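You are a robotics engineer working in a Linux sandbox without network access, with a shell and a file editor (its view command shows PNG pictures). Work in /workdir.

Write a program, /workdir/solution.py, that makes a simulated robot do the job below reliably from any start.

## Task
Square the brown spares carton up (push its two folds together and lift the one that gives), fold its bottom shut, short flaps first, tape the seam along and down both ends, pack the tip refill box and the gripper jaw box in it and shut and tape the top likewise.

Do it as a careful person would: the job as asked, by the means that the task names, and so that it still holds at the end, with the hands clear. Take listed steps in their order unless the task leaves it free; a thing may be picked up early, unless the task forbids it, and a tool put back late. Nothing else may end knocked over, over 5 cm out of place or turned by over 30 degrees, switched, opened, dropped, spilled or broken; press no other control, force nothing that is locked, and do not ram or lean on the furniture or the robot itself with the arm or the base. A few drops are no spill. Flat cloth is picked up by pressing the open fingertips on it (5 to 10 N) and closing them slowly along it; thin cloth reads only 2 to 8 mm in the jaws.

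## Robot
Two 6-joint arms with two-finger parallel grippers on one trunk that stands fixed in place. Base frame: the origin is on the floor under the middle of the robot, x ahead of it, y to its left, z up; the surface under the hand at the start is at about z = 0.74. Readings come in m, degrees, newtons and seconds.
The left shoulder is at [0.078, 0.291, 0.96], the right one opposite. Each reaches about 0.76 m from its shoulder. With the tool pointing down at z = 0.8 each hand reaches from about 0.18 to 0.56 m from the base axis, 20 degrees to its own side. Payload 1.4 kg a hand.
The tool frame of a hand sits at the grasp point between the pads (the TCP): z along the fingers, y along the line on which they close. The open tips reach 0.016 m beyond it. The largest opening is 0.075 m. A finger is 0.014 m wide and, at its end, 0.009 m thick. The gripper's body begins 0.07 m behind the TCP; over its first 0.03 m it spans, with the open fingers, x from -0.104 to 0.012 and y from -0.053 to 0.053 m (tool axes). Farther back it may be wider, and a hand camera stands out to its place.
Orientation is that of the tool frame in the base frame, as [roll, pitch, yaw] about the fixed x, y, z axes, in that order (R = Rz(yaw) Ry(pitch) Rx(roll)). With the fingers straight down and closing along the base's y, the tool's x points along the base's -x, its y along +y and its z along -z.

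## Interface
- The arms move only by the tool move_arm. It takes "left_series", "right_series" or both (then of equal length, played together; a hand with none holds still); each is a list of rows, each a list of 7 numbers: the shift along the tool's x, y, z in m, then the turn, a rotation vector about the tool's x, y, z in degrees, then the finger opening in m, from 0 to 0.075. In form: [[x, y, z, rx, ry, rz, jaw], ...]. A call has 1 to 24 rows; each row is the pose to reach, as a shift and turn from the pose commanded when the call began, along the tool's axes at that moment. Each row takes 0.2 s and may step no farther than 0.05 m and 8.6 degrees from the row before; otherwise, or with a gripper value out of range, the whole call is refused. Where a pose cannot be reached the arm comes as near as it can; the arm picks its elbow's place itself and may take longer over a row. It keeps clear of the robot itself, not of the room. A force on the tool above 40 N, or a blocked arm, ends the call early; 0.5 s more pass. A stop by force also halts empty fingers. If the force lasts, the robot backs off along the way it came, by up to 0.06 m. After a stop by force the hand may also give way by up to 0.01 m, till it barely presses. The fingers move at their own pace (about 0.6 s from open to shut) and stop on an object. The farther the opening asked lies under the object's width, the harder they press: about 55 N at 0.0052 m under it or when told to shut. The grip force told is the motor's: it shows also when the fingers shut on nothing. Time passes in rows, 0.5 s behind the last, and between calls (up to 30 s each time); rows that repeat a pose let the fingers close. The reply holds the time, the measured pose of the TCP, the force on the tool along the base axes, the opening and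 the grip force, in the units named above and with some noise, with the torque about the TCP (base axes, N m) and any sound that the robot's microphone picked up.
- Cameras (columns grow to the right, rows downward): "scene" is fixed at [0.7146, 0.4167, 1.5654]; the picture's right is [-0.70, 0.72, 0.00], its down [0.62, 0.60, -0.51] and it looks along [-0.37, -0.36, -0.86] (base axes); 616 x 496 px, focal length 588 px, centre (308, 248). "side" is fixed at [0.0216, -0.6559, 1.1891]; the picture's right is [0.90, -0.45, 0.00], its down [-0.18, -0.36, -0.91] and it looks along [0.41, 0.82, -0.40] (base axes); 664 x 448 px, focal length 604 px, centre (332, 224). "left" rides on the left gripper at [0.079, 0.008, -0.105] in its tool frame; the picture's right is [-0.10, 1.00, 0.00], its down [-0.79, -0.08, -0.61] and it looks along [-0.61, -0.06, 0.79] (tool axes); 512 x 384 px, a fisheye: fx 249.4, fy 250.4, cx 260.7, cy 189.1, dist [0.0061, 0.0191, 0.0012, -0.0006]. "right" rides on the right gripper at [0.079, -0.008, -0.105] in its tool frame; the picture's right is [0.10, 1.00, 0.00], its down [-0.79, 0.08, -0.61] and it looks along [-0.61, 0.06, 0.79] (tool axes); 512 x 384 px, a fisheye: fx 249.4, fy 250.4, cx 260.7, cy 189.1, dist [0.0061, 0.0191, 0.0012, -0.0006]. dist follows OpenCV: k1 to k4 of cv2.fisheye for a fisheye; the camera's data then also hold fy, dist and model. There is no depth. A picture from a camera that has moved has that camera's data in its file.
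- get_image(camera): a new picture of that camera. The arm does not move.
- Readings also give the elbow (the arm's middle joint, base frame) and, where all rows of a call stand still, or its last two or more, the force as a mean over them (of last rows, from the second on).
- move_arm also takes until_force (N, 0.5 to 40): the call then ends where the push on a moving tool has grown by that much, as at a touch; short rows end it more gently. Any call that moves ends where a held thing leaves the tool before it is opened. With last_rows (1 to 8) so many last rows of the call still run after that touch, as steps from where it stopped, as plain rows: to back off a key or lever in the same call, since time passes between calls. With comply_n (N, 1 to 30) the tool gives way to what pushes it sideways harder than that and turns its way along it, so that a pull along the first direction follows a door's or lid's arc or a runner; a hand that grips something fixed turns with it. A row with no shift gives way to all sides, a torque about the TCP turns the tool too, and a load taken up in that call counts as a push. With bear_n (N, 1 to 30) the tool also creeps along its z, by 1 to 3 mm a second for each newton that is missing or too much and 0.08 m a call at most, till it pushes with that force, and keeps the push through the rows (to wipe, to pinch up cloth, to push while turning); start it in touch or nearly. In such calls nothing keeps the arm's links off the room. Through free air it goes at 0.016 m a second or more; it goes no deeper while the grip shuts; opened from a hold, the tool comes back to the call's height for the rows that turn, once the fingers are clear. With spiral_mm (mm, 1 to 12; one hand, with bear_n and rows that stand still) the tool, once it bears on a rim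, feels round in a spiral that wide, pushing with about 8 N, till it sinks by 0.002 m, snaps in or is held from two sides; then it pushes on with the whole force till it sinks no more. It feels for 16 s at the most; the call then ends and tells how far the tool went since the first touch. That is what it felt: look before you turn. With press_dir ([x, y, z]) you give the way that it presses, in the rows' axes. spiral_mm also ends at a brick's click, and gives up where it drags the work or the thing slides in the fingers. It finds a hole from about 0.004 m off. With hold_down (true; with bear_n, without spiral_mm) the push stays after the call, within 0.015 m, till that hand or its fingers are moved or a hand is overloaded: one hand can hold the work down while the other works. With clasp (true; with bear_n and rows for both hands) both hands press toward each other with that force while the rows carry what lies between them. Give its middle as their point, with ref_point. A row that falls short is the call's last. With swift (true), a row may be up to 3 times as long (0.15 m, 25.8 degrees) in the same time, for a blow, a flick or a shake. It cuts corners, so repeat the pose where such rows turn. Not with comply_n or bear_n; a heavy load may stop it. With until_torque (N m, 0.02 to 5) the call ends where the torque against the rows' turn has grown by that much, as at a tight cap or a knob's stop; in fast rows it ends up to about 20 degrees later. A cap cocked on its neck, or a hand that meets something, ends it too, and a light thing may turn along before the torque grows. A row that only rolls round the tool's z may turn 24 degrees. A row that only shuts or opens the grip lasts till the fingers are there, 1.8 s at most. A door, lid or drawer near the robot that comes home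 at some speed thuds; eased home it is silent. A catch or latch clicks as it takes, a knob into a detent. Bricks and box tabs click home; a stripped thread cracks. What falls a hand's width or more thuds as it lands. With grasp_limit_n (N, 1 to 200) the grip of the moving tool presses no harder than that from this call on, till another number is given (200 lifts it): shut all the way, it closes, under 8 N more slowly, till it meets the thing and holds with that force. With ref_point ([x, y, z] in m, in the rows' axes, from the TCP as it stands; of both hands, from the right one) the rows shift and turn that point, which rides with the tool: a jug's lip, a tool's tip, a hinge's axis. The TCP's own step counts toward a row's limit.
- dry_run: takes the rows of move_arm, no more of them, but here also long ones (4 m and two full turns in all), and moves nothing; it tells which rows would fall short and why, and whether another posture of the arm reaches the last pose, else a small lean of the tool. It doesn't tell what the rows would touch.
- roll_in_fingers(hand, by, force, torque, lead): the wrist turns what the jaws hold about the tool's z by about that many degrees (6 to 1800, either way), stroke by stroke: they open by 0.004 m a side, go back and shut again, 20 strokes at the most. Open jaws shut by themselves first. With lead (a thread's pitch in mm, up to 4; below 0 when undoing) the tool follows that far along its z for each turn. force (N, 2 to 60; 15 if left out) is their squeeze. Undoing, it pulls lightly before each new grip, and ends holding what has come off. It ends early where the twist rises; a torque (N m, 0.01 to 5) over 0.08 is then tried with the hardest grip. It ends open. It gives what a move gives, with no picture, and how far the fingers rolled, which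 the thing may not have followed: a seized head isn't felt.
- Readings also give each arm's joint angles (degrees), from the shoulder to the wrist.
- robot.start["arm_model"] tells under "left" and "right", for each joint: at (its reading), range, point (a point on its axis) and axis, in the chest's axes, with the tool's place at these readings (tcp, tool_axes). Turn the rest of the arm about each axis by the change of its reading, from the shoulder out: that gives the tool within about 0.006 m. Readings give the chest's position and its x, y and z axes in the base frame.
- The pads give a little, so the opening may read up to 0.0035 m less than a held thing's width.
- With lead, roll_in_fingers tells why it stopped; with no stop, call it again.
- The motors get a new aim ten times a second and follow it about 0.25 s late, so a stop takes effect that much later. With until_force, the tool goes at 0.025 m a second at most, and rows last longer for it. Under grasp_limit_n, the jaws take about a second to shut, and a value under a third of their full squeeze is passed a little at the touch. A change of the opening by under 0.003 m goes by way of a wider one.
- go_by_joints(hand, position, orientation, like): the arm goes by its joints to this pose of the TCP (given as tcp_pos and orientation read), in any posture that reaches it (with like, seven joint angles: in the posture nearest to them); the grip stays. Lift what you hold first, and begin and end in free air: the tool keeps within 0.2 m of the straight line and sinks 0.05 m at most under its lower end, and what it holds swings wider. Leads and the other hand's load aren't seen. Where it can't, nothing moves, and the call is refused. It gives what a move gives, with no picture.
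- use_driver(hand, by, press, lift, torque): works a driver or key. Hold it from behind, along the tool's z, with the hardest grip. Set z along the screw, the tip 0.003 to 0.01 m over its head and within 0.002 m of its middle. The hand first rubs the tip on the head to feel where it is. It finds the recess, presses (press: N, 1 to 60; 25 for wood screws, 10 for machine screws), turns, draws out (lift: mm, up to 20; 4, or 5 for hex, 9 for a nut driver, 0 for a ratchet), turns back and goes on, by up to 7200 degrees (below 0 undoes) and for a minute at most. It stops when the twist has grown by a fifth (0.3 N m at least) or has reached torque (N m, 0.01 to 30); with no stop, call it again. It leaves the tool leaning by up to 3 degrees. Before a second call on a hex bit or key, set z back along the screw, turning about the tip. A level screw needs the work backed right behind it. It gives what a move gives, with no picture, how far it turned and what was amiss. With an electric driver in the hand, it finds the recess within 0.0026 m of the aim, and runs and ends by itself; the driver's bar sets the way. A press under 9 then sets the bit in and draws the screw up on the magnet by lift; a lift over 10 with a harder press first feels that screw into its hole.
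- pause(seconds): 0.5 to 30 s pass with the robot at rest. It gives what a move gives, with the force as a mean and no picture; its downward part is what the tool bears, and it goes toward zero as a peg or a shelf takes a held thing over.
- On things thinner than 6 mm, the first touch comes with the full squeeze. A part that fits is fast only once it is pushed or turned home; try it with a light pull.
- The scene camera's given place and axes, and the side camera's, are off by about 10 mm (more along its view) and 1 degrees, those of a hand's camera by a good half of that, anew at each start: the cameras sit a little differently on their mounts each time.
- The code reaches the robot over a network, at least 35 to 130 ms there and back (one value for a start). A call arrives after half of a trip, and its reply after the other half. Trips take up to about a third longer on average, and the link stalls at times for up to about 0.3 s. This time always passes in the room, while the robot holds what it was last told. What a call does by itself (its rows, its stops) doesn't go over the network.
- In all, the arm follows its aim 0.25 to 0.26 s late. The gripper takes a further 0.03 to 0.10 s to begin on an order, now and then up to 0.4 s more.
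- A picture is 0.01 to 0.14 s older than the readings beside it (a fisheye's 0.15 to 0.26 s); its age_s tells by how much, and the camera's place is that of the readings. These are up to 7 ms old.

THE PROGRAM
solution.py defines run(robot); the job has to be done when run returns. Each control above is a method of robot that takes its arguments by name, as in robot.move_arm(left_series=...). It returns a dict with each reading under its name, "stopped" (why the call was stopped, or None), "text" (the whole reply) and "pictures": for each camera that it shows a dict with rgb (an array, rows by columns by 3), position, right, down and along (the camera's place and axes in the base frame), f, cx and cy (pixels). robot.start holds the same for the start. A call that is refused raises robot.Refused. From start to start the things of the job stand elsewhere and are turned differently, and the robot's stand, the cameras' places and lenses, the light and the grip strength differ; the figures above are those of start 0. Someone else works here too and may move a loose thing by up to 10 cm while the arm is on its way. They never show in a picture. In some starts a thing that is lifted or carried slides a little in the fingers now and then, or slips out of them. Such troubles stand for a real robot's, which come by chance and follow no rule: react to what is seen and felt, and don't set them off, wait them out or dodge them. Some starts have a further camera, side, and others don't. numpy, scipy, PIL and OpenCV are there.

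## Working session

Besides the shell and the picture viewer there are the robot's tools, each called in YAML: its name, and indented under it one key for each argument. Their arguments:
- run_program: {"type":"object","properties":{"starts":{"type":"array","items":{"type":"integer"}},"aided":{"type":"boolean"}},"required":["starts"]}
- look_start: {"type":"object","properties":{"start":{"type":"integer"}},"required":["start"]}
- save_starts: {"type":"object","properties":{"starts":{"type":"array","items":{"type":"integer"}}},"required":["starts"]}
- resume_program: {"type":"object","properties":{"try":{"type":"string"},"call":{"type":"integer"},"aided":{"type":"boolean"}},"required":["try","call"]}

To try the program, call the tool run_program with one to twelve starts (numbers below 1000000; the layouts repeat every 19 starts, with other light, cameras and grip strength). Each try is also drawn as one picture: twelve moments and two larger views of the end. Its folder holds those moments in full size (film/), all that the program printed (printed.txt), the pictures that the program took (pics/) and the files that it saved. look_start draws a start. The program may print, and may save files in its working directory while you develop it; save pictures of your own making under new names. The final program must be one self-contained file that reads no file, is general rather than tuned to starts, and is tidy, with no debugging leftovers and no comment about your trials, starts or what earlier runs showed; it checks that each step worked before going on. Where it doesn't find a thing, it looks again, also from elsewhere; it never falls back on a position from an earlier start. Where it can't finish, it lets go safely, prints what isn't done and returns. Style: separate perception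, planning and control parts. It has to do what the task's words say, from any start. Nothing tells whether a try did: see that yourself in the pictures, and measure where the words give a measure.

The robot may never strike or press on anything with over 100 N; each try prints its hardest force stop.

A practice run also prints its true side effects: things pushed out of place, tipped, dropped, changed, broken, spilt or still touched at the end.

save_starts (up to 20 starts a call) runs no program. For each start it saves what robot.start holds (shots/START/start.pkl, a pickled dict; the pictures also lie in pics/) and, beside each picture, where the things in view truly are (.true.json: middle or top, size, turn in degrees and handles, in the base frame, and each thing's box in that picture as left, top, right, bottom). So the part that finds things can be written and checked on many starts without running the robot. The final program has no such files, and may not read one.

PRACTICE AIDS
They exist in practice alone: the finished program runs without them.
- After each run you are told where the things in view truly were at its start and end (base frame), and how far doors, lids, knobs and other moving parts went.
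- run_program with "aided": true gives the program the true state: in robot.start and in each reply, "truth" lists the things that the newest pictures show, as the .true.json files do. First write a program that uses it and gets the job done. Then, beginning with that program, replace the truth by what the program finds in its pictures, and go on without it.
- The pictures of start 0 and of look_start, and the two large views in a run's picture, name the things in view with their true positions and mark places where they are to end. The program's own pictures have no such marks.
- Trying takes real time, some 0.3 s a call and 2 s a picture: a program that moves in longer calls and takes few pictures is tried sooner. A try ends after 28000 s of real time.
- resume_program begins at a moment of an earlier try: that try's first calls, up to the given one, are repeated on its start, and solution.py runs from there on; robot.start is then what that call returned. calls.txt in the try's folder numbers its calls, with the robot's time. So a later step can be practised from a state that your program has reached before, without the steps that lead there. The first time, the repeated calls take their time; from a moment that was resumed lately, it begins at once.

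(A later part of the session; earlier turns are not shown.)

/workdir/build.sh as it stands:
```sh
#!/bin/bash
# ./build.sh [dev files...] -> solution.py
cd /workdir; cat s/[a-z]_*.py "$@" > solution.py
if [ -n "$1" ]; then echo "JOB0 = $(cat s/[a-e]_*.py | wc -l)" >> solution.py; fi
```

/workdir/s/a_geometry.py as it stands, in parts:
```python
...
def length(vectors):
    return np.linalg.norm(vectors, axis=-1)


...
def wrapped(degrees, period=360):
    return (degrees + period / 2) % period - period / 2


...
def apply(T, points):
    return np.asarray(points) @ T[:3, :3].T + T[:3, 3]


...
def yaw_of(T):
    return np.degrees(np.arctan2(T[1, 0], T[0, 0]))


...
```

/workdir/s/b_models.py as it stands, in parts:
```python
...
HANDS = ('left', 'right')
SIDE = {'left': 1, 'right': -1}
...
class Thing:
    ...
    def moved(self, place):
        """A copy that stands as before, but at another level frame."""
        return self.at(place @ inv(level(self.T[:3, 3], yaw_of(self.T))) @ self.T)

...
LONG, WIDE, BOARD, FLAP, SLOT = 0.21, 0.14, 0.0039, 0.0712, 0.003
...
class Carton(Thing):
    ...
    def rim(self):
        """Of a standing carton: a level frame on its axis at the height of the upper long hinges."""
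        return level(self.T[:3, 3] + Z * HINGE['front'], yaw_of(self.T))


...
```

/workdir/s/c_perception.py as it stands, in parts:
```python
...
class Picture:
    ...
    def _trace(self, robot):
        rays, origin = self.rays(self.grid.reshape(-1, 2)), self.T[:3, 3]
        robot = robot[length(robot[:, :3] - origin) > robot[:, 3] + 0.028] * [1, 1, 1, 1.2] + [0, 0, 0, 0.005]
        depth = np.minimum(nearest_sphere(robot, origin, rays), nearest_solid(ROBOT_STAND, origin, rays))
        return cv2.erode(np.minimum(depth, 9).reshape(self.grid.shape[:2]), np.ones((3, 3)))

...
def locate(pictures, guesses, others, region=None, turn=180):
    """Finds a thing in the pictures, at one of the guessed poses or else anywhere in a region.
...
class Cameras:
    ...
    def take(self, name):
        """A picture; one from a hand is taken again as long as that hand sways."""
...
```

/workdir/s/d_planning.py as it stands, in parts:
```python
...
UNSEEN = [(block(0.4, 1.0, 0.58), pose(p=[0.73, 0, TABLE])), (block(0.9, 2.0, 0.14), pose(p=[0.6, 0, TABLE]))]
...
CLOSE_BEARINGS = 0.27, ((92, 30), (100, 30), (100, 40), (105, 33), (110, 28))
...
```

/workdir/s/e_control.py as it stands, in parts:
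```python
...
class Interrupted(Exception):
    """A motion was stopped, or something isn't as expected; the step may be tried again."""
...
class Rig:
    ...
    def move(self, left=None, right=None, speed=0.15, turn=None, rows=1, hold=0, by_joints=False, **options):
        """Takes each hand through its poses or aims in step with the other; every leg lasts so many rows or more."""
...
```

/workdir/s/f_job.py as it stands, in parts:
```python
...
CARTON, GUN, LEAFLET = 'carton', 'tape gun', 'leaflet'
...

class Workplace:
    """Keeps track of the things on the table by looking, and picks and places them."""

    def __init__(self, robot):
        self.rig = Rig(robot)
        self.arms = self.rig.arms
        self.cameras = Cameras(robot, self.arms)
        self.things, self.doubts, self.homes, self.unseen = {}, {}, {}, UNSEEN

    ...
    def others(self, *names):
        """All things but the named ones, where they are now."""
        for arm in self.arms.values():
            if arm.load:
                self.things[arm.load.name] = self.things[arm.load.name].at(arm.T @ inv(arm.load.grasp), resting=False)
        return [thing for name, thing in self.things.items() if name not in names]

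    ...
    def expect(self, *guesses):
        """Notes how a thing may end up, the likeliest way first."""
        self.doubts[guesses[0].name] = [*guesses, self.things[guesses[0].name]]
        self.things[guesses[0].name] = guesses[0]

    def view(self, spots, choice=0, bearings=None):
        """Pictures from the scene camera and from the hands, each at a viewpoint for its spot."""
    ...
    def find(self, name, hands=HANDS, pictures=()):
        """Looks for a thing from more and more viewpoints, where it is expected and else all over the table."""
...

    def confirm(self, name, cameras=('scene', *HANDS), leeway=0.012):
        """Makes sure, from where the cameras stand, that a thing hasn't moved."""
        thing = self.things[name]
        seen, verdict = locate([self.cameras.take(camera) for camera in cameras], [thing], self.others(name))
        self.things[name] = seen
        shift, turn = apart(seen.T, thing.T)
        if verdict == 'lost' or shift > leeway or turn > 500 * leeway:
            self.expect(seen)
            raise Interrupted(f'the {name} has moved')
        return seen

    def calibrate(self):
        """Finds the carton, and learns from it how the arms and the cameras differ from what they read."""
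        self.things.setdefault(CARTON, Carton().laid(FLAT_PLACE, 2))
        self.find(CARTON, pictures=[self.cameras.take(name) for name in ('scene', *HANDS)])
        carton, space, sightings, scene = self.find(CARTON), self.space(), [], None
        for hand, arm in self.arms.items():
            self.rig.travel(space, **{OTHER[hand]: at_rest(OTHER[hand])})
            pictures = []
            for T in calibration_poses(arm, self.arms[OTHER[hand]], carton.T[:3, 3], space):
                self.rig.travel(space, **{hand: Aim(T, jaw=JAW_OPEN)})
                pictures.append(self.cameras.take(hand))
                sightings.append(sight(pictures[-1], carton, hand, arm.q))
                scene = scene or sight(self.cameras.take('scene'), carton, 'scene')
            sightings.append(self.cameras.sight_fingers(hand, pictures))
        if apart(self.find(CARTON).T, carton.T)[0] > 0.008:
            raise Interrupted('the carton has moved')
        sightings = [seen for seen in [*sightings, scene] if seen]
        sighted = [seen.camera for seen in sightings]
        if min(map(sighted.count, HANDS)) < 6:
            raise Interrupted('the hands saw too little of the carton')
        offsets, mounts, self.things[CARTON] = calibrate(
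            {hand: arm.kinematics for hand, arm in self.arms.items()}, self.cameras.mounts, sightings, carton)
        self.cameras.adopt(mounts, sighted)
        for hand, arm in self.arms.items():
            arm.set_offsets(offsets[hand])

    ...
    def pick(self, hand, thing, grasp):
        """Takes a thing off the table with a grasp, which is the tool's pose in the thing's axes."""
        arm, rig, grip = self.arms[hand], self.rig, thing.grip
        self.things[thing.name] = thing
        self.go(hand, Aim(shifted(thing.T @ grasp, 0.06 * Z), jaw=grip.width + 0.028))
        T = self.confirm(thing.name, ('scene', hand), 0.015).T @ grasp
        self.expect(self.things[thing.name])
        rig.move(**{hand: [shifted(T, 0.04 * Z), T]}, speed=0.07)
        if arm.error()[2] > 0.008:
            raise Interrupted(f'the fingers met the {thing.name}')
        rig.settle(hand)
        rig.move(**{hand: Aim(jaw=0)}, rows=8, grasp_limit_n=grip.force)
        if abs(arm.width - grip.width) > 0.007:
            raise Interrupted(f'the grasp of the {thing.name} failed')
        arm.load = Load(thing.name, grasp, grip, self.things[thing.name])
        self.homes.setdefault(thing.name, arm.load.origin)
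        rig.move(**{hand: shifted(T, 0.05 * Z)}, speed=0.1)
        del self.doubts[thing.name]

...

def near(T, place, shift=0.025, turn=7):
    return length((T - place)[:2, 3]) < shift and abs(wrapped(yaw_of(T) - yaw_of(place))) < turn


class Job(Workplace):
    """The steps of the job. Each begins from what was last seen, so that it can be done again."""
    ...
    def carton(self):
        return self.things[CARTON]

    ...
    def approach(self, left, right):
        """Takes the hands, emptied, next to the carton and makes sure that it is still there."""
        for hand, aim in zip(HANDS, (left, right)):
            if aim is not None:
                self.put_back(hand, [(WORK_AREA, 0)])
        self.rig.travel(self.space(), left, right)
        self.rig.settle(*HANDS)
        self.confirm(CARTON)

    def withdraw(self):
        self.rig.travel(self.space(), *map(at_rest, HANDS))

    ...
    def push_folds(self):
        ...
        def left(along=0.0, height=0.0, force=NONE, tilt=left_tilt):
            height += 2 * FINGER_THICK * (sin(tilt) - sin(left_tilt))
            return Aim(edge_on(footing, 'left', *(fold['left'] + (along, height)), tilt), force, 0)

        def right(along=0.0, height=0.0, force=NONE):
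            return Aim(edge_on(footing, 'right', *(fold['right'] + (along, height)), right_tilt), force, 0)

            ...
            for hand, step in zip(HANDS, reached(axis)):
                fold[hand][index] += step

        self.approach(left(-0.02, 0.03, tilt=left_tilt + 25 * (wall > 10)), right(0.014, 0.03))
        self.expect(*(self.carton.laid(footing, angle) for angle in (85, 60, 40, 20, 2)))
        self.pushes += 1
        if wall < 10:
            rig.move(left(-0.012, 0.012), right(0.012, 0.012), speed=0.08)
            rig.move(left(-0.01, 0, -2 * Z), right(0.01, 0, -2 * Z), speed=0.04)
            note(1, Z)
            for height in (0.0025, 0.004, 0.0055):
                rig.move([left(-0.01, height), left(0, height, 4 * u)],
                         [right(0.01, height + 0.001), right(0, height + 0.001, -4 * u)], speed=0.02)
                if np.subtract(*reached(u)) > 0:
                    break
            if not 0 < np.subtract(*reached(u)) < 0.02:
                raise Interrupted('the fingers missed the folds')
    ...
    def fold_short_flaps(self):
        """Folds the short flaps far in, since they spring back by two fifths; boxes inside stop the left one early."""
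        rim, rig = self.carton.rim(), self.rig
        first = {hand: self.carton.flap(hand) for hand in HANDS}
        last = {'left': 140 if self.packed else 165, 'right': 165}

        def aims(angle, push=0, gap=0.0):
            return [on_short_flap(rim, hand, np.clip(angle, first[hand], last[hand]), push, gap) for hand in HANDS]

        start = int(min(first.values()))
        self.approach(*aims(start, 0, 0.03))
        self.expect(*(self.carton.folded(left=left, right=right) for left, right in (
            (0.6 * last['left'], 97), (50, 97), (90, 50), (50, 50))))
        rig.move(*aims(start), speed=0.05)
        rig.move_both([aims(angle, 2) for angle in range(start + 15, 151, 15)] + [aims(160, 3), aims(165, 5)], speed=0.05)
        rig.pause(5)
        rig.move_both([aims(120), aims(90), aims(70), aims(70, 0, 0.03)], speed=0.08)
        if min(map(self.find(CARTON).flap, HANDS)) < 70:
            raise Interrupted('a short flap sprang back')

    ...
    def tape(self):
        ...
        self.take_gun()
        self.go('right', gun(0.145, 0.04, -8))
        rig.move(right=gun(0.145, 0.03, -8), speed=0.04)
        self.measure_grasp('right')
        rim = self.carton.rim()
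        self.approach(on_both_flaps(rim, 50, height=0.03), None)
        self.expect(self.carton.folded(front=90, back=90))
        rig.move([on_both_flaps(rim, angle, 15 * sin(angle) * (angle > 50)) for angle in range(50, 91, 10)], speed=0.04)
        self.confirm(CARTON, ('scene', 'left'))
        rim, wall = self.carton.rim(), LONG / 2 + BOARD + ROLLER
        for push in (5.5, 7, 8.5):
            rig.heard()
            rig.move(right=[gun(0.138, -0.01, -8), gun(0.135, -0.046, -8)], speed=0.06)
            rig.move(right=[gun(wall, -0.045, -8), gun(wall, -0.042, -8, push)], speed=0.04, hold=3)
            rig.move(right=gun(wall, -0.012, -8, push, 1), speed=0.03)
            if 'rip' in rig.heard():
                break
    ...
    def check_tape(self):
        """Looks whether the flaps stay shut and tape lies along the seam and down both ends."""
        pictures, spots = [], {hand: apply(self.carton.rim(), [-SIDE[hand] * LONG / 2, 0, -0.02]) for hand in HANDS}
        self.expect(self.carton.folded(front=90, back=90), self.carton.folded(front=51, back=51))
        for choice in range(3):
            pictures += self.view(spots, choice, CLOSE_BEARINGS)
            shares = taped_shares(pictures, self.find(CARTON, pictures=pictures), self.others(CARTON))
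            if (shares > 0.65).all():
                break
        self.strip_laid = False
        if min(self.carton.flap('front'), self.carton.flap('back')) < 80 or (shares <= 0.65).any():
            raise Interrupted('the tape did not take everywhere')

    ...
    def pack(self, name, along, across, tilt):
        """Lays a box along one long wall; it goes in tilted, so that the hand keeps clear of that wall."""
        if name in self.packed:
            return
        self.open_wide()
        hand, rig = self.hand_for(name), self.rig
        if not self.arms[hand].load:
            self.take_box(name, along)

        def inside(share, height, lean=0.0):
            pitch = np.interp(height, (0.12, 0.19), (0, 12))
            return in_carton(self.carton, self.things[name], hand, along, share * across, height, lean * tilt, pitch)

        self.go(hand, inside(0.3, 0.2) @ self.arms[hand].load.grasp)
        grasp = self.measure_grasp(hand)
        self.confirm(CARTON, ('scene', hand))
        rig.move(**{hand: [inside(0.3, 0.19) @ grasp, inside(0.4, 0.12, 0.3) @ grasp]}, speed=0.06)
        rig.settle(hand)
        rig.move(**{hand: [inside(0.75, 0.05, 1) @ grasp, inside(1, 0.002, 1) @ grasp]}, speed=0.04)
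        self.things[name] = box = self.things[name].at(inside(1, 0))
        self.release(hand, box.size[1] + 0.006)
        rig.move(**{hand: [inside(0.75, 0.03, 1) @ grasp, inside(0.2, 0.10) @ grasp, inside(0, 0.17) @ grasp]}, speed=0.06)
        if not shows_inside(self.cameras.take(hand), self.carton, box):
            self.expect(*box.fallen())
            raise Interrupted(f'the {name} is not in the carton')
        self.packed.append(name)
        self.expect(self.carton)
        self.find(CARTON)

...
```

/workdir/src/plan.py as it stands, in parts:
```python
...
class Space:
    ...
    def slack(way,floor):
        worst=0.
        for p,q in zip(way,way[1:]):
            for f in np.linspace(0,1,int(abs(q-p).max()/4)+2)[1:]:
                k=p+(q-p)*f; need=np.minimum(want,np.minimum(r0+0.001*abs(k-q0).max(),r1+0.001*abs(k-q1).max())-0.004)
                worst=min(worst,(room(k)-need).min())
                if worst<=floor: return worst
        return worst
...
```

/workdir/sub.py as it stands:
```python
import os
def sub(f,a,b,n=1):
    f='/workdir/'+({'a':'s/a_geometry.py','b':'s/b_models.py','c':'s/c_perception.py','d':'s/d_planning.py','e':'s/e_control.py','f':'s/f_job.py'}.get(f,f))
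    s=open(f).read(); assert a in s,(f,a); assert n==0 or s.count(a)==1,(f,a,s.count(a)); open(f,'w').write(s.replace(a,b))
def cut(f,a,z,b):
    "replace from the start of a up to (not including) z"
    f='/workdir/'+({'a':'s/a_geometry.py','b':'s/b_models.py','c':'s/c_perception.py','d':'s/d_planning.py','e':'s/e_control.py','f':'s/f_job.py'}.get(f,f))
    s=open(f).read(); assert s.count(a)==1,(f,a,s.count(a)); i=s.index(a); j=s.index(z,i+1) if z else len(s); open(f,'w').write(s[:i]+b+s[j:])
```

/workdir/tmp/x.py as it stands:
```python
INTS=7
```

View /workdir/tmp/b.png

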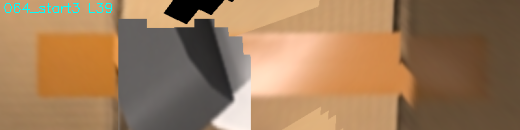

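View /workdir/tmp/a.png

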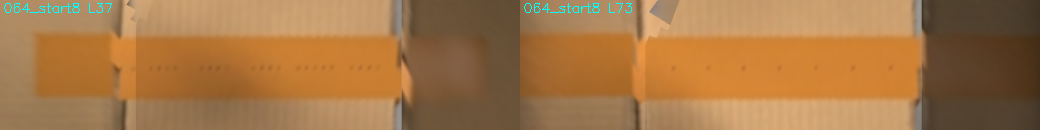

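```bash
cd /workdir; export OMP_NUM_THREADS=1; python3 - <<'E'
from sub import *
sub('c',"* [1, 1, 1, 1.2] + [0, 0, 0, 0.005]","* [1, 1, 1, 1.2] + [0, 0, 0, 0.004 + self.slack[0]]")
cut('f',"    def confirm(self","    def calibrate(self",'''    def confirm(self, name, leeway=0.012):
        """Makes sure, from where the cameras stand, that a thing hasn't moved.

        If it seems gone from a place where it seemed gone before and then was found, they merely see it badly.
        """
        thing, alarm = self.things[name], self.alarms.pop(name, None)
        seen, verdict = locate([self.cameras.take(camera) for camera in ('scene', *HANDS)], [thing], self.others(name))
        self.things[name] = seen
        if verdict == 'lost' and not (alarm is not None and near(thing.T, alarm, leeway)):
            self.alarms[name] = thing.T
        if name in self.alarms or not near(seen.T, thing.T, leeway):
            self.expect(seen)
            raise Interrupted(f'the {name} has moved')
        return seen

''')
sub('f',"self.things, self.doubts, self.homes, self.unseen = {}, {}, {}, UNSEEN","self.things, self.doubts, self.alarms, self.homes, self.unseen = {}, {}, {}, {}, UNSEEN")
sub('f',"self.confirm(thing.name, ('scene', hand), 0.015)","self.confirm(thing.name, 0.015)")
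sub('f',"self.confirm(CARTON, ('scene', 'left'))","self.confirm(CARTON)")
sub('f',"self.confirm(CARTON, ('scene', hand))","self.confirm(CARTON)")
sub('f','''def near(T, place, shift=0.025, turn=7):
    return length((T - place)[:2, 3]) < shift and abs(wrapped(yaw_of(T) - yaw_of(place))) < turn


''','')
sub('f','''class Workplace:''','''def near(T, place, shift=0.025, turn=7):
    return length((T - place)[:2, 3]) < shift and abs(wrapped(yaw_of(T) - yaw_of(place))) < turn


class Workplace:''')
sub('f',"rig.move(left(-0.01, 0, -2 * Z), right(0.01, 0, -2 * Z), speed=0.04)","rig.move(left(-0.01, 0, -2 * Z), right(0.01, 0, -5 * Z), speed=0.04, hold=1)")
sub('f',"""        if min(map(self.find(CARTON).flap, HANDS)) < 70:""","""        if min(map(self.find(CARTON, pictures=self.view_ends()).flap, HANDS)) < 70:""")
sub('f',"""        pictures, spots = [], {hand: apply(self.carton.rim(), [-SIDE[hand] * LONG / 2, 0, -0.02]) for hand in HANDS}
""","""        pictures = []
""")
sub('f',"pictures += self.view(spots, choice, CLOSE_BEARINGS)","pictures += self.view_ends(choice)")
sub('f',"""    def withdraw(self):""","""    def view_ends(self, choice=0):
        \"\"\"Low, close pictures of both ends of the standing carton.\"\"\"
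        spots = {hand: apply(self.carton.rim(), [-SIDE[hand] * LONG / 2, 0, -0.02]) for hand in HANDS}
        return self.view(spots, choice, CLOSE_BEARINGS)

    def withdraw(self):""")
E
cat s/b_models.py; cat s/a_geometry.py | sed -n 1,60p
```

```text
# ======================================================================================================
# Models
# ======================================================================================================

TABLE = 0.74
HANDS = ('left', 'right')
SIDE = {'left': 1, 'right': -1}
OTHER = {'left': 'right', 'right': 'left'}
JOINTS = [0, 1, 3, 4, 5, 6]                 # the third of the seven readings is no joint
JAW_OPEN = 0.075
FINGER_END = 0.016                          # how far the fingers reach beyond the TCP
FINGER_THICK = 0.009
UPPER_ARM = 6                               # how many spheres stand for the upper arm

PALM_SPHERES = np.array(
    [(x, y, -0.07, 0.011) for x in np.linspace(-0.085, 0.002, 5) for y in np.linspace(-0.043, 0.043, 5)]
    + [(-0.044, 0, z, 0.031) for z in (-0.105, -0.13, -0.155, -0.18)]
    + [(-0.083, 0, -0.09, 0.016), (0.05, 0, -0.115, 0.008), (0.03, 0, -0.117, 0.008), (0.01, 0, -0.12, 0.008),
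       (0.083, 0, -0.11, 0.021)])
FINGER_SPHERES = np.array([(x, 0, z, 0.005) for x, z in (
    (0.002, 0.011), (-0.002, 0.011), (0.003, -0.005), (0.004, -0.02), (0.005, -0.035), (0.006, -0.05),
    (-0.013, -0.002), (-0.027, -0.016), (-0.043, -0.03), (-0.062, -0.043), (-0.085, -0.053),
    (-0.02, -0.035), (-0.04, -0.05))])


def placed_spheres(T, spheres):
    return np.c_[apply(T, spheres[:, :3]), spheres[:, 3]]


class Kinematics:
    """One arm's chain of six joints, in the base frame."""

    def __init__(self, model, chest):
        self.at = np.array(model['at'])[JOINTS]
        self.low, self.high = np.array(model['range'])[JOINTS].T
        self.points = np.array(model['point'])[JOINTS] + chest
        self.axes = unit(np.array(model['axis'])[JOINTS])
        self.skews = np.array([skew(axis) for axis in self.axes])
        tool_axes = np.array(model['tool_axes'])
        self.tool = pose(axes(tool_axes[2], tool_axes[0]), np.array(model['tcp']) + chest)

    def chain(self, q):
        """The tool's pose, and a point on the axis of each joint with that axis."""
        turn = (q - self.at)[:, None, None]
        turns = np.eye(3) + sin(turn) * self.skews + (1 - cos(turn)) * self.skews @ self.skews
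        R, p, points, directions = np.eye(3), NONE, [], []
        for point, axis, r in zip(self.points, self.axes, turns):
            points.append(R @ point + p)
            directions.append(R @ axis)
            R = R @ r
            p = points[-1] - R @ point
        return pose(R, p) @ self.tool, np.array(points), np.array(directions)

    def forward(self, q):
        return self.chain(q)[0]

    def jacobian(self, q):
        T, points, directions = self.chain(q)
        return T, np.vstack([np.cross(directions, T[:3, 3] - points).T, directions.T])

    def inverse(self, goal, q, steps=60):
        """The joint angles near q that come nearest to a pose, and by how much they miss it."""
        q = np.array(q, float)
        for _ in range(steps):
            T, J = self.jacobian(q)
            error = np.r_[goal[:3, 3] - T[:3, 3], 0.2 * rotvec(goal[:3, :3] @ T[:3, :3].T)]
            if length(error) < 1e-4:
                break
            J[3:] *= 0.2
            step = np.degrees(np.linalg.solve(J.T @ J + 1e-4 * np.eye(6), J.T @ error))
            q, before = np.clip(q + step * min(1, 20 / abs(step).max()), self.low, self.high), q
            if abs(q - before).max() < 1e-3:
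                break
        return q, length(error)

    def ease(self, q, miss=0.0):
        """How many degrees a posture is from the joints' limits and from a stretched elbow."""
        return min((q - self.low).min(), (self.high - q).min(), q[2] - 20) - 1000 * miss

    def solve(self, goal, q):
        """As inverse, but from other postures too where the one near q falls short."""
        tries = []
        for seed in [q] + [[20, 10, 110, 30, 90, roll] for roll in (0, 80, -80)]:
            tries.append(self.inverse(goal, seed, 30))
            if tries[-1][1] < 1e-3:
                break
        return min(tries, key=lambda tried: tried[1])

    def spheres(self, q, jaw):
        """Spheres that fill the fingers, the palm, the wrist, the forearm and, last, the upper arm."""
        T, P, A = self.chain(q)
        out = np.array([0, jaw / 2 + 0.005, 0, 0])
        hand = np.vstack([FINGER_SPHERES + out, FINGER_SPHERES - out, PALM_SPHERES])
        links = [(*(P[4] + A[4] * t), r) for t, r in ((0, 0.032), (0.03, 0.032), (-0.07, 0.022))]
        links += [(*(P[3] + A[3] * t), 0.034) for t in (-0.01, 0.01)]
        links += [(*((P[3] + P[4] - A[4] * 0.04) / 2), 0.033)]
        links += [(*(P[3] + (P[2] - P[3]) * t), 0.036) for t in np.linspace(0.15, 1, 7)]
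        links += [(*P[2], 0.06)] + [(*(P[1] + (P[2] - P[1]) * t), 0.045) for t in np.linspace(0.8, 0, UPPER_ARM - 1)]
        return np.vstack([placed_spheres(T, hand), links])


class Solid:
    """A convex prism of one colour: a counterclockwise polygon in x and y, drawn out along z."""

    def __init__(self, outline, half_height, colour):
        outline = np.array(outline, float)
        n = len(outline)
        sides = unit(np.roll(outline, -1, axis=0) - outline)
        self.colour = colour
        self.corners = np.vstack([np.c_[outline, np.full(n, z)] for z in (-half_height, half_height)])
        self.half = abs(self.corners).max(axis=0)
        self.normals = np.vstack([np.c_[sides[:, 1], -sides[:, 0], np.zeros(n)], -Z, Z])
        self.offsets = (self.corners @ self.normals.T).max(axis=0)
        marks = []
        for i in range(n):
            j = (i + 1) % n
            for a, b, faces in ((i, j, (i, n)), (i + n, j + n, (i, n + 1)), (j, j + n, (i, j))):
                edge = self.corners[b] - self.corners[a]
                count = int(round(length(edge) / 0.008))
                marks += [(self.corners[a] + edge * (k + 0.5) / count, unit(edge), faces) for k in range(count)]
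        self.marks, self.mark_directions, self.mark_faces = map(np.array, zip(*marks))

    def entry(self, T, origin, rays):
        """How far each ray goes before it meets this solid at pose T."""
        normals = self.normals @ T[:3, :3].T
        room = self.offsets - normals @ (origin - T[:3, 3])
        rate = rays @ normals.T + 1e-12
        enter = np.where(rate < 0, room / rate, 0).max(axis=1)
        leave = np.where(rate > 0, room / rate, np.inf).min(axis=1)
        return np.where(enter < leave, enter, np.inf)


@lru_cache(maxsize=None)
def block(x, y, z, colour=None):
    return Solid([(x / 2, y / 2), (-x / 2, y / 2), (-x / 2, -y / 2), (x / 2, -y / 2)], z / 2, colour)


def disc(radius, height, colour=None):
    return Solid([(radius * cos(a), radius * sin(a)) for a in range(0, 360, 15)], height / 2, colour)


ROBOT_STAND = [(block(0.326, 0.88, 0.116), pose(p=[0, 0, 0.8])), (block(0.06, 0.06, 0.8), pose(p=[-0.035, 0, 1.2])),
               (block(0.13, 0.13, 0.16), pose(p=[0.07, 0.3, 0.93])),
               (block(0.13, 0.13, 0.16), pose(p=[0.07, -0.3, 0.93]))]
TABLE_TOP = (block(0.9, 2.0, 0.2), pose(p=[0.6, 0, TABLE - 0.1]))
ON_TABLE = {'x': 0.03, 'y': 0.03, 'yaw': 15}                 # the ways in which a thing may be off, and how far
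IN_FINGERS = {'x': 0.012, 'y': 0.0015, 'z': 0.007, 'roll': 1, 'pitch': 3, 'yaw': 1}    # in the tool's axes


# How a thing is held: its width between the fingers, the grip's force, its weight and where that acts, and its bulk.
Grip = namedtuple('Grip', 'width force weight balance spheres')


class Thing:
    """Something made of solids, with a pose T and the angles of its hinges."""
    period = 360                            # the turn about the vertical after which it looks the same

    def __init__(self, name, parts, T=np.eye(4), grip=None):
        self.name, self.T, self.grip, self.angles, self.resting = name, T, grip, {}, True
        self._parts = parts

    def parts(self):
        return self._parts

    def freedoms(self):
        return ON_TABLE

    def solids(self):
        return [(solid, self.T @ T) for solid, T in self.parts()]

    def corners(self):
        return np.vstack([apply(T, solid.corners) for solid, T in self.solids()])

    def at(self, T=None, resting=None, angles=()):
        """A copy at another pose or with other angles; one that rests is set down on the table."""
        other = copy.copy(self)
        other.T = self.T if T is None else T
        other.resting = self.resting if resting is None else resting
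        other.angles = {**self.angles, **dict(angles)}
        if other.resting:
            other.T = shifted(other.T, Z * (TABLE - other.corners()[:, 2].min()))
        return other

    def moved(self, place):
        """A copy that stands as before, but at another level frame."""
        return self.at(place @ inv(level(self.T[:3, 3], yaw_of(self.T))) @ self.T)

    def fallen(self):
        """The ways in which it may lie after a fall from where it is."""
        return [self.at(level(self.T[:3, 3], yaw_of(self.T)), resting=True)]

    def nudged(self, steps):
        """A copy that is shifted and turned along the base's axes, and bent, by the named steps."""
        step = twist(np.array([steps.get(name, 0.0) for name in IN_FINGERS]))
        angles = {name: angle + steps[name] for name, angle in self.angles.items() if name in steps}
        return self.at(pose(step[:3, :3] @ self.T[:3, :3], self.T[:3, 3] + step[:3, 3]), angles=angles)


def solids_of(things):
    return [solid for thing in things for solid in thing.solids()]


LONG, WIDE, BOARD, FLAP, SLOT = 0.21, 0.14, 0.0039, 0.0712, 0.003
WALLS = ('front', 'right', 'back', 'left')
HINGE = {'front': 0.0507, 'back': 0.0507, 'left': 0.0468, 'right': 0.0468}
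ENDS = {'upper': 1, 'lower': -1}
FACING = {'front': 'back', 'back': 'front', 'left': 'left', 'right': 'right', 'upper': 'lower', 'lower': 'upper'}
LYING = pose(rot(X, 90))


class Carton(Thing):
    """Axes: x along the long walls to the right wall, y from the front to the back wall, z to the upper end.

    The angle 'wall' lies between the front and the left wall. A flap's angle is 0 in line with its wall
    and 90 when shut. The flat carton lies on its front wall, with the upper end toward the robot.
    """

    def __init__(self):
        super().__init__('carton', None, level(NONE, -90) @ LYING)
        self.angles = {'wall': 2.0, **{flap: 0.0 for flap in product(ENDS, WALLS)}}

    def parts(self):
        across = X * cos(self.angles['wall']) + Y * sin(self.angles['wall'])
        walls = {'front': (-across * WIDE / 2, X, -Y, LONG), 'back': (across * WIDE / 2, X, Y, LONG),
                 'left': (-X * LONG / 2, across, skew(Z) @ across, WIDE),
                 'right': (X * LONG / 2, across, -skew(Z) @ across, WIDE)}
        parts = []
        for name, (middle, along, out, width) in walls.items():
            parts.append((block(width, 2 * HINGE[name], BOARD, 'card'),
                          pose(axes(out, along), middle + out * BOARD / 2)))
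            for end, sign in ENDS.items():
                fold = self.angles[end, name]
                reach = sign * Z * cos(fold) - out * sin(fold)
                face = out * cos(fold) + sign * Z * sin(fold)
                centre = middle + sign * Z * HINGE[name] + reach * FLAP / 2 + face * BOARD / 2
                parts.append((block(width - 2 * SLOT, FLAP, BOARD, 'card'), pose(axes(face, along), centre)))
        return parts

    def freedoms(self):
        if self.angles['wall'] < 5:
            return ON_TABLE
        if abs(self.T[2, 2]) < 0.5:
            return {**ON_TABLE, 'wall': 8}
        end = 'upper' if self.T[2, 2] > 0 else 'lower'
        return {**ON_TABLE, 'wall': 4, **{(end, name): 8 for name in WALLS if self.angles[end, name] < 75}}

    def flap(self, name):
        return self.angles['upper', name]

    def laid(self, footing, wall):
        """A copy that lies on a footing with its walls at this angle."""
        return self.at(footing @ pose(p=X * cos(wall) * WIDE / 2) @ LYING, angles={'wall': wall})

    def folded(self, **flaps):
        """A copy with the named upper flaps at other angles."""
        return self.at(angles={('upper', name): angle for name, angle in flaps.items()})

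    def renamed(self):
        """The same carton with upper and lower, and front and back, exchanged."""
        angles = {(FACING[end], FACING[name]): self.angles[end, name] for end, name in product(ENDS, WALLS)}
        return self.at(self.T @ pose(rot(X, 180)), angles={'wall': 180 - self.angles['wall'], **angles})

    def footing(self):
        """Of a lying carton: a level frame on the table under the middle of the front wall."""
        middle = self.T[:3, 3] - self.T[:3, 0] * cos(self.angles['wall']) * WIDE / 2
        return level([*middle[:2], TABLE], yaw_of(self.T))

    def rim(self):
        """Of a standing carton: a level frame on its axis at the height of the upper long hinges."""
        return level(self.T[:3, 3] + Z * HINGE['front'], yaw_of(self.T))


class Box(Thing):
    period = 180

    def __init__(self, name, size, colour):
        spheres = np.array([(x, 0, 0, 0.03) for x in np.linspace(-1, 1, 4) * (size[0] / 2 - 0.015)])
        super().__init__(name, [(block(*size, colour), np.eye(4))], grip=Grip(size[1], 25, 1.0, NONE, spheres))
        self.size, self.colour = np.array(size), colour

    def fallen(self):
        flat, = super().fallen()
        return [flat, Box(self.name, self.size[[0, 2, 1]], self.colour).at(flat.T)]


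ROLLER = 0.0125                             # radius of the tape gun's roller
HANDLE, HANDLE_WAY = np.array([0.001, 0.2325, -0.002]), unit([-0.132, 0.991, 0])
GUN_SPHERES = np.array(
    [(0, 0, z, 0.013) for z in (-0.018, 0, 0.018)] + [(0.024, 0.014, z, 0.006) for z in (-0.022, 0, 0.022)]
    + [(0.044 + 0.036 * cos(a), 0.113 + 0.036 * sin(a), z, 0.018) for a in range(0, 360, 45) for z in (-0.011, 0.011)]
    + [(0.007, y, z, 0.014) for y in (0.03, 0.06) for z in (-0.016, 0.016)]
    + [(0, y, 0, 0.018) for y in np.linspace(0.17, 0.28, 6)])


def tape_gun():
    """Axes: the origin in the roller, x to the side where the tape trails, y to the handle, z along the roller."""
    return Thing('tape gun', [
        (disc(0.054, 0.0495, 'tape'), pose(p=[0.044, 0.113, 0])),
        (disc(0.037, 0.002, 'blue'), pose(p=[0.044, 0.113, 0.026])),
        (block(0.131, 0.0195, 0.0285, 'blue'), pose(axes(Z, HANDLE_WAY), HANDLE)),
        (block(0.044, 0.06, 0.058), pose(p=[0.008, 0.016, 0])),
        (block(0.03, 0.03, 0.048), pose(p=[0.02, 0.06, 0]))],
        grip=Grip(0.022, 200, 4.3, np.array([0.035, 0.125, 0]), GUN_SPHERES))


def leaflet():
    """A printed sheet that leans back on its stand. Axes: x along its foot, y to its back."""
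    return Thing('leaflet', [(block(0.42, 0.306, 0.002, 'paper'), pose(rot(X, 60), [0, -0.02, 0.1325])),
                             (block(0.40, 0.08, 0.18), pose(p=[0, 0.055, 0.09]))], level(NONE, -90))
"""Squares up a flat carton, shuts and tapes its bottom, packs two boxes in it, and shuts and tapes its top.

The file has six parts: geometry, models of the robot and the things, perception, planning, control and
the job that ties them together. Lengths are in metres, angles in degrees and forces in newtons.
"""
import copy
from collections import namedtuple
from functools import lru_cache
from itertools import product

import cv2
import numpy as np
from scipy.optimize import least_squares
from scipy.spatial.transform import Rotation


# ======================================================================================================
# Geometry
# ======================================================================================================

X, Y, Z = np.eye(3)
NONE = np.zeros(3)


def sin(degrees):
    return np.sin(np.radians(degrees))


def cos(degrees):
    return np.cos(np.radians(degrees))


def length(vectors):
    return np.linalg.norm(vectors, axis=-1)


def unit(vectors):
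    vectors = np.asarray(vectors, float)
    return vectors / np.maximum(length(vectors), 1e-12)[..., None]


def wrapped(degrees, period=360):
    return (degrees + period / 2) % period - period / 2


def skew(v):
    return np.array([[0, -v[2], v[1]], [v[2], 0, -v[0]], [-v[1], v[0], 0]])


def rot(axis, degrees):
    K = skew(unit(axis))
    return np.eye(3) + sin(degrees) * K + (1 - cos(degrees)) * K @ K


def rotvec(R):
    return Rotation.from_matrix(R).as_rotvec()


def axes(z, x):
    """The rotation with this z axis and its x axis as near to x as can be."""
```

```bash
cd /workdir; export OMP_NUM_THREADS=1; ./build.sh dev.py tmp/x.py; timeout 500 python3 t/mock.py 4 2>&1 | tail -20
```

```text
== 4  shift tip refill box 0,40,-60; shift gripper jaw box -20,-60,-60; shift tape gun 0,-160,0;The carton is packed, shut and taped.
   calls 487 pics 184 t 1012 cpu 86 gun 0,0,0 place [0.405, -0.035]
   fold_short_flaps:511<fold_flaps:486 arms 10
   fold_short_flaps:513<fold_flaps:486 arms 10
   bend_front_flap:530<fold_flaps:493 arms 10
   tape:596<close_end:479 right near stand 10
   approach:268<splay:641 arms -3
   approach:269<splay:641 arms 5
   splay:643<open_wide:653 arms 10
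   approach:268<bend_back_flap:541 right near stand 12
   approach:269<bend_back_flap:541 right near stand 14
   bend_back_flap:547<fold_flaps:495 right near stand 4
   view:58<find:68 right near stand 14
```

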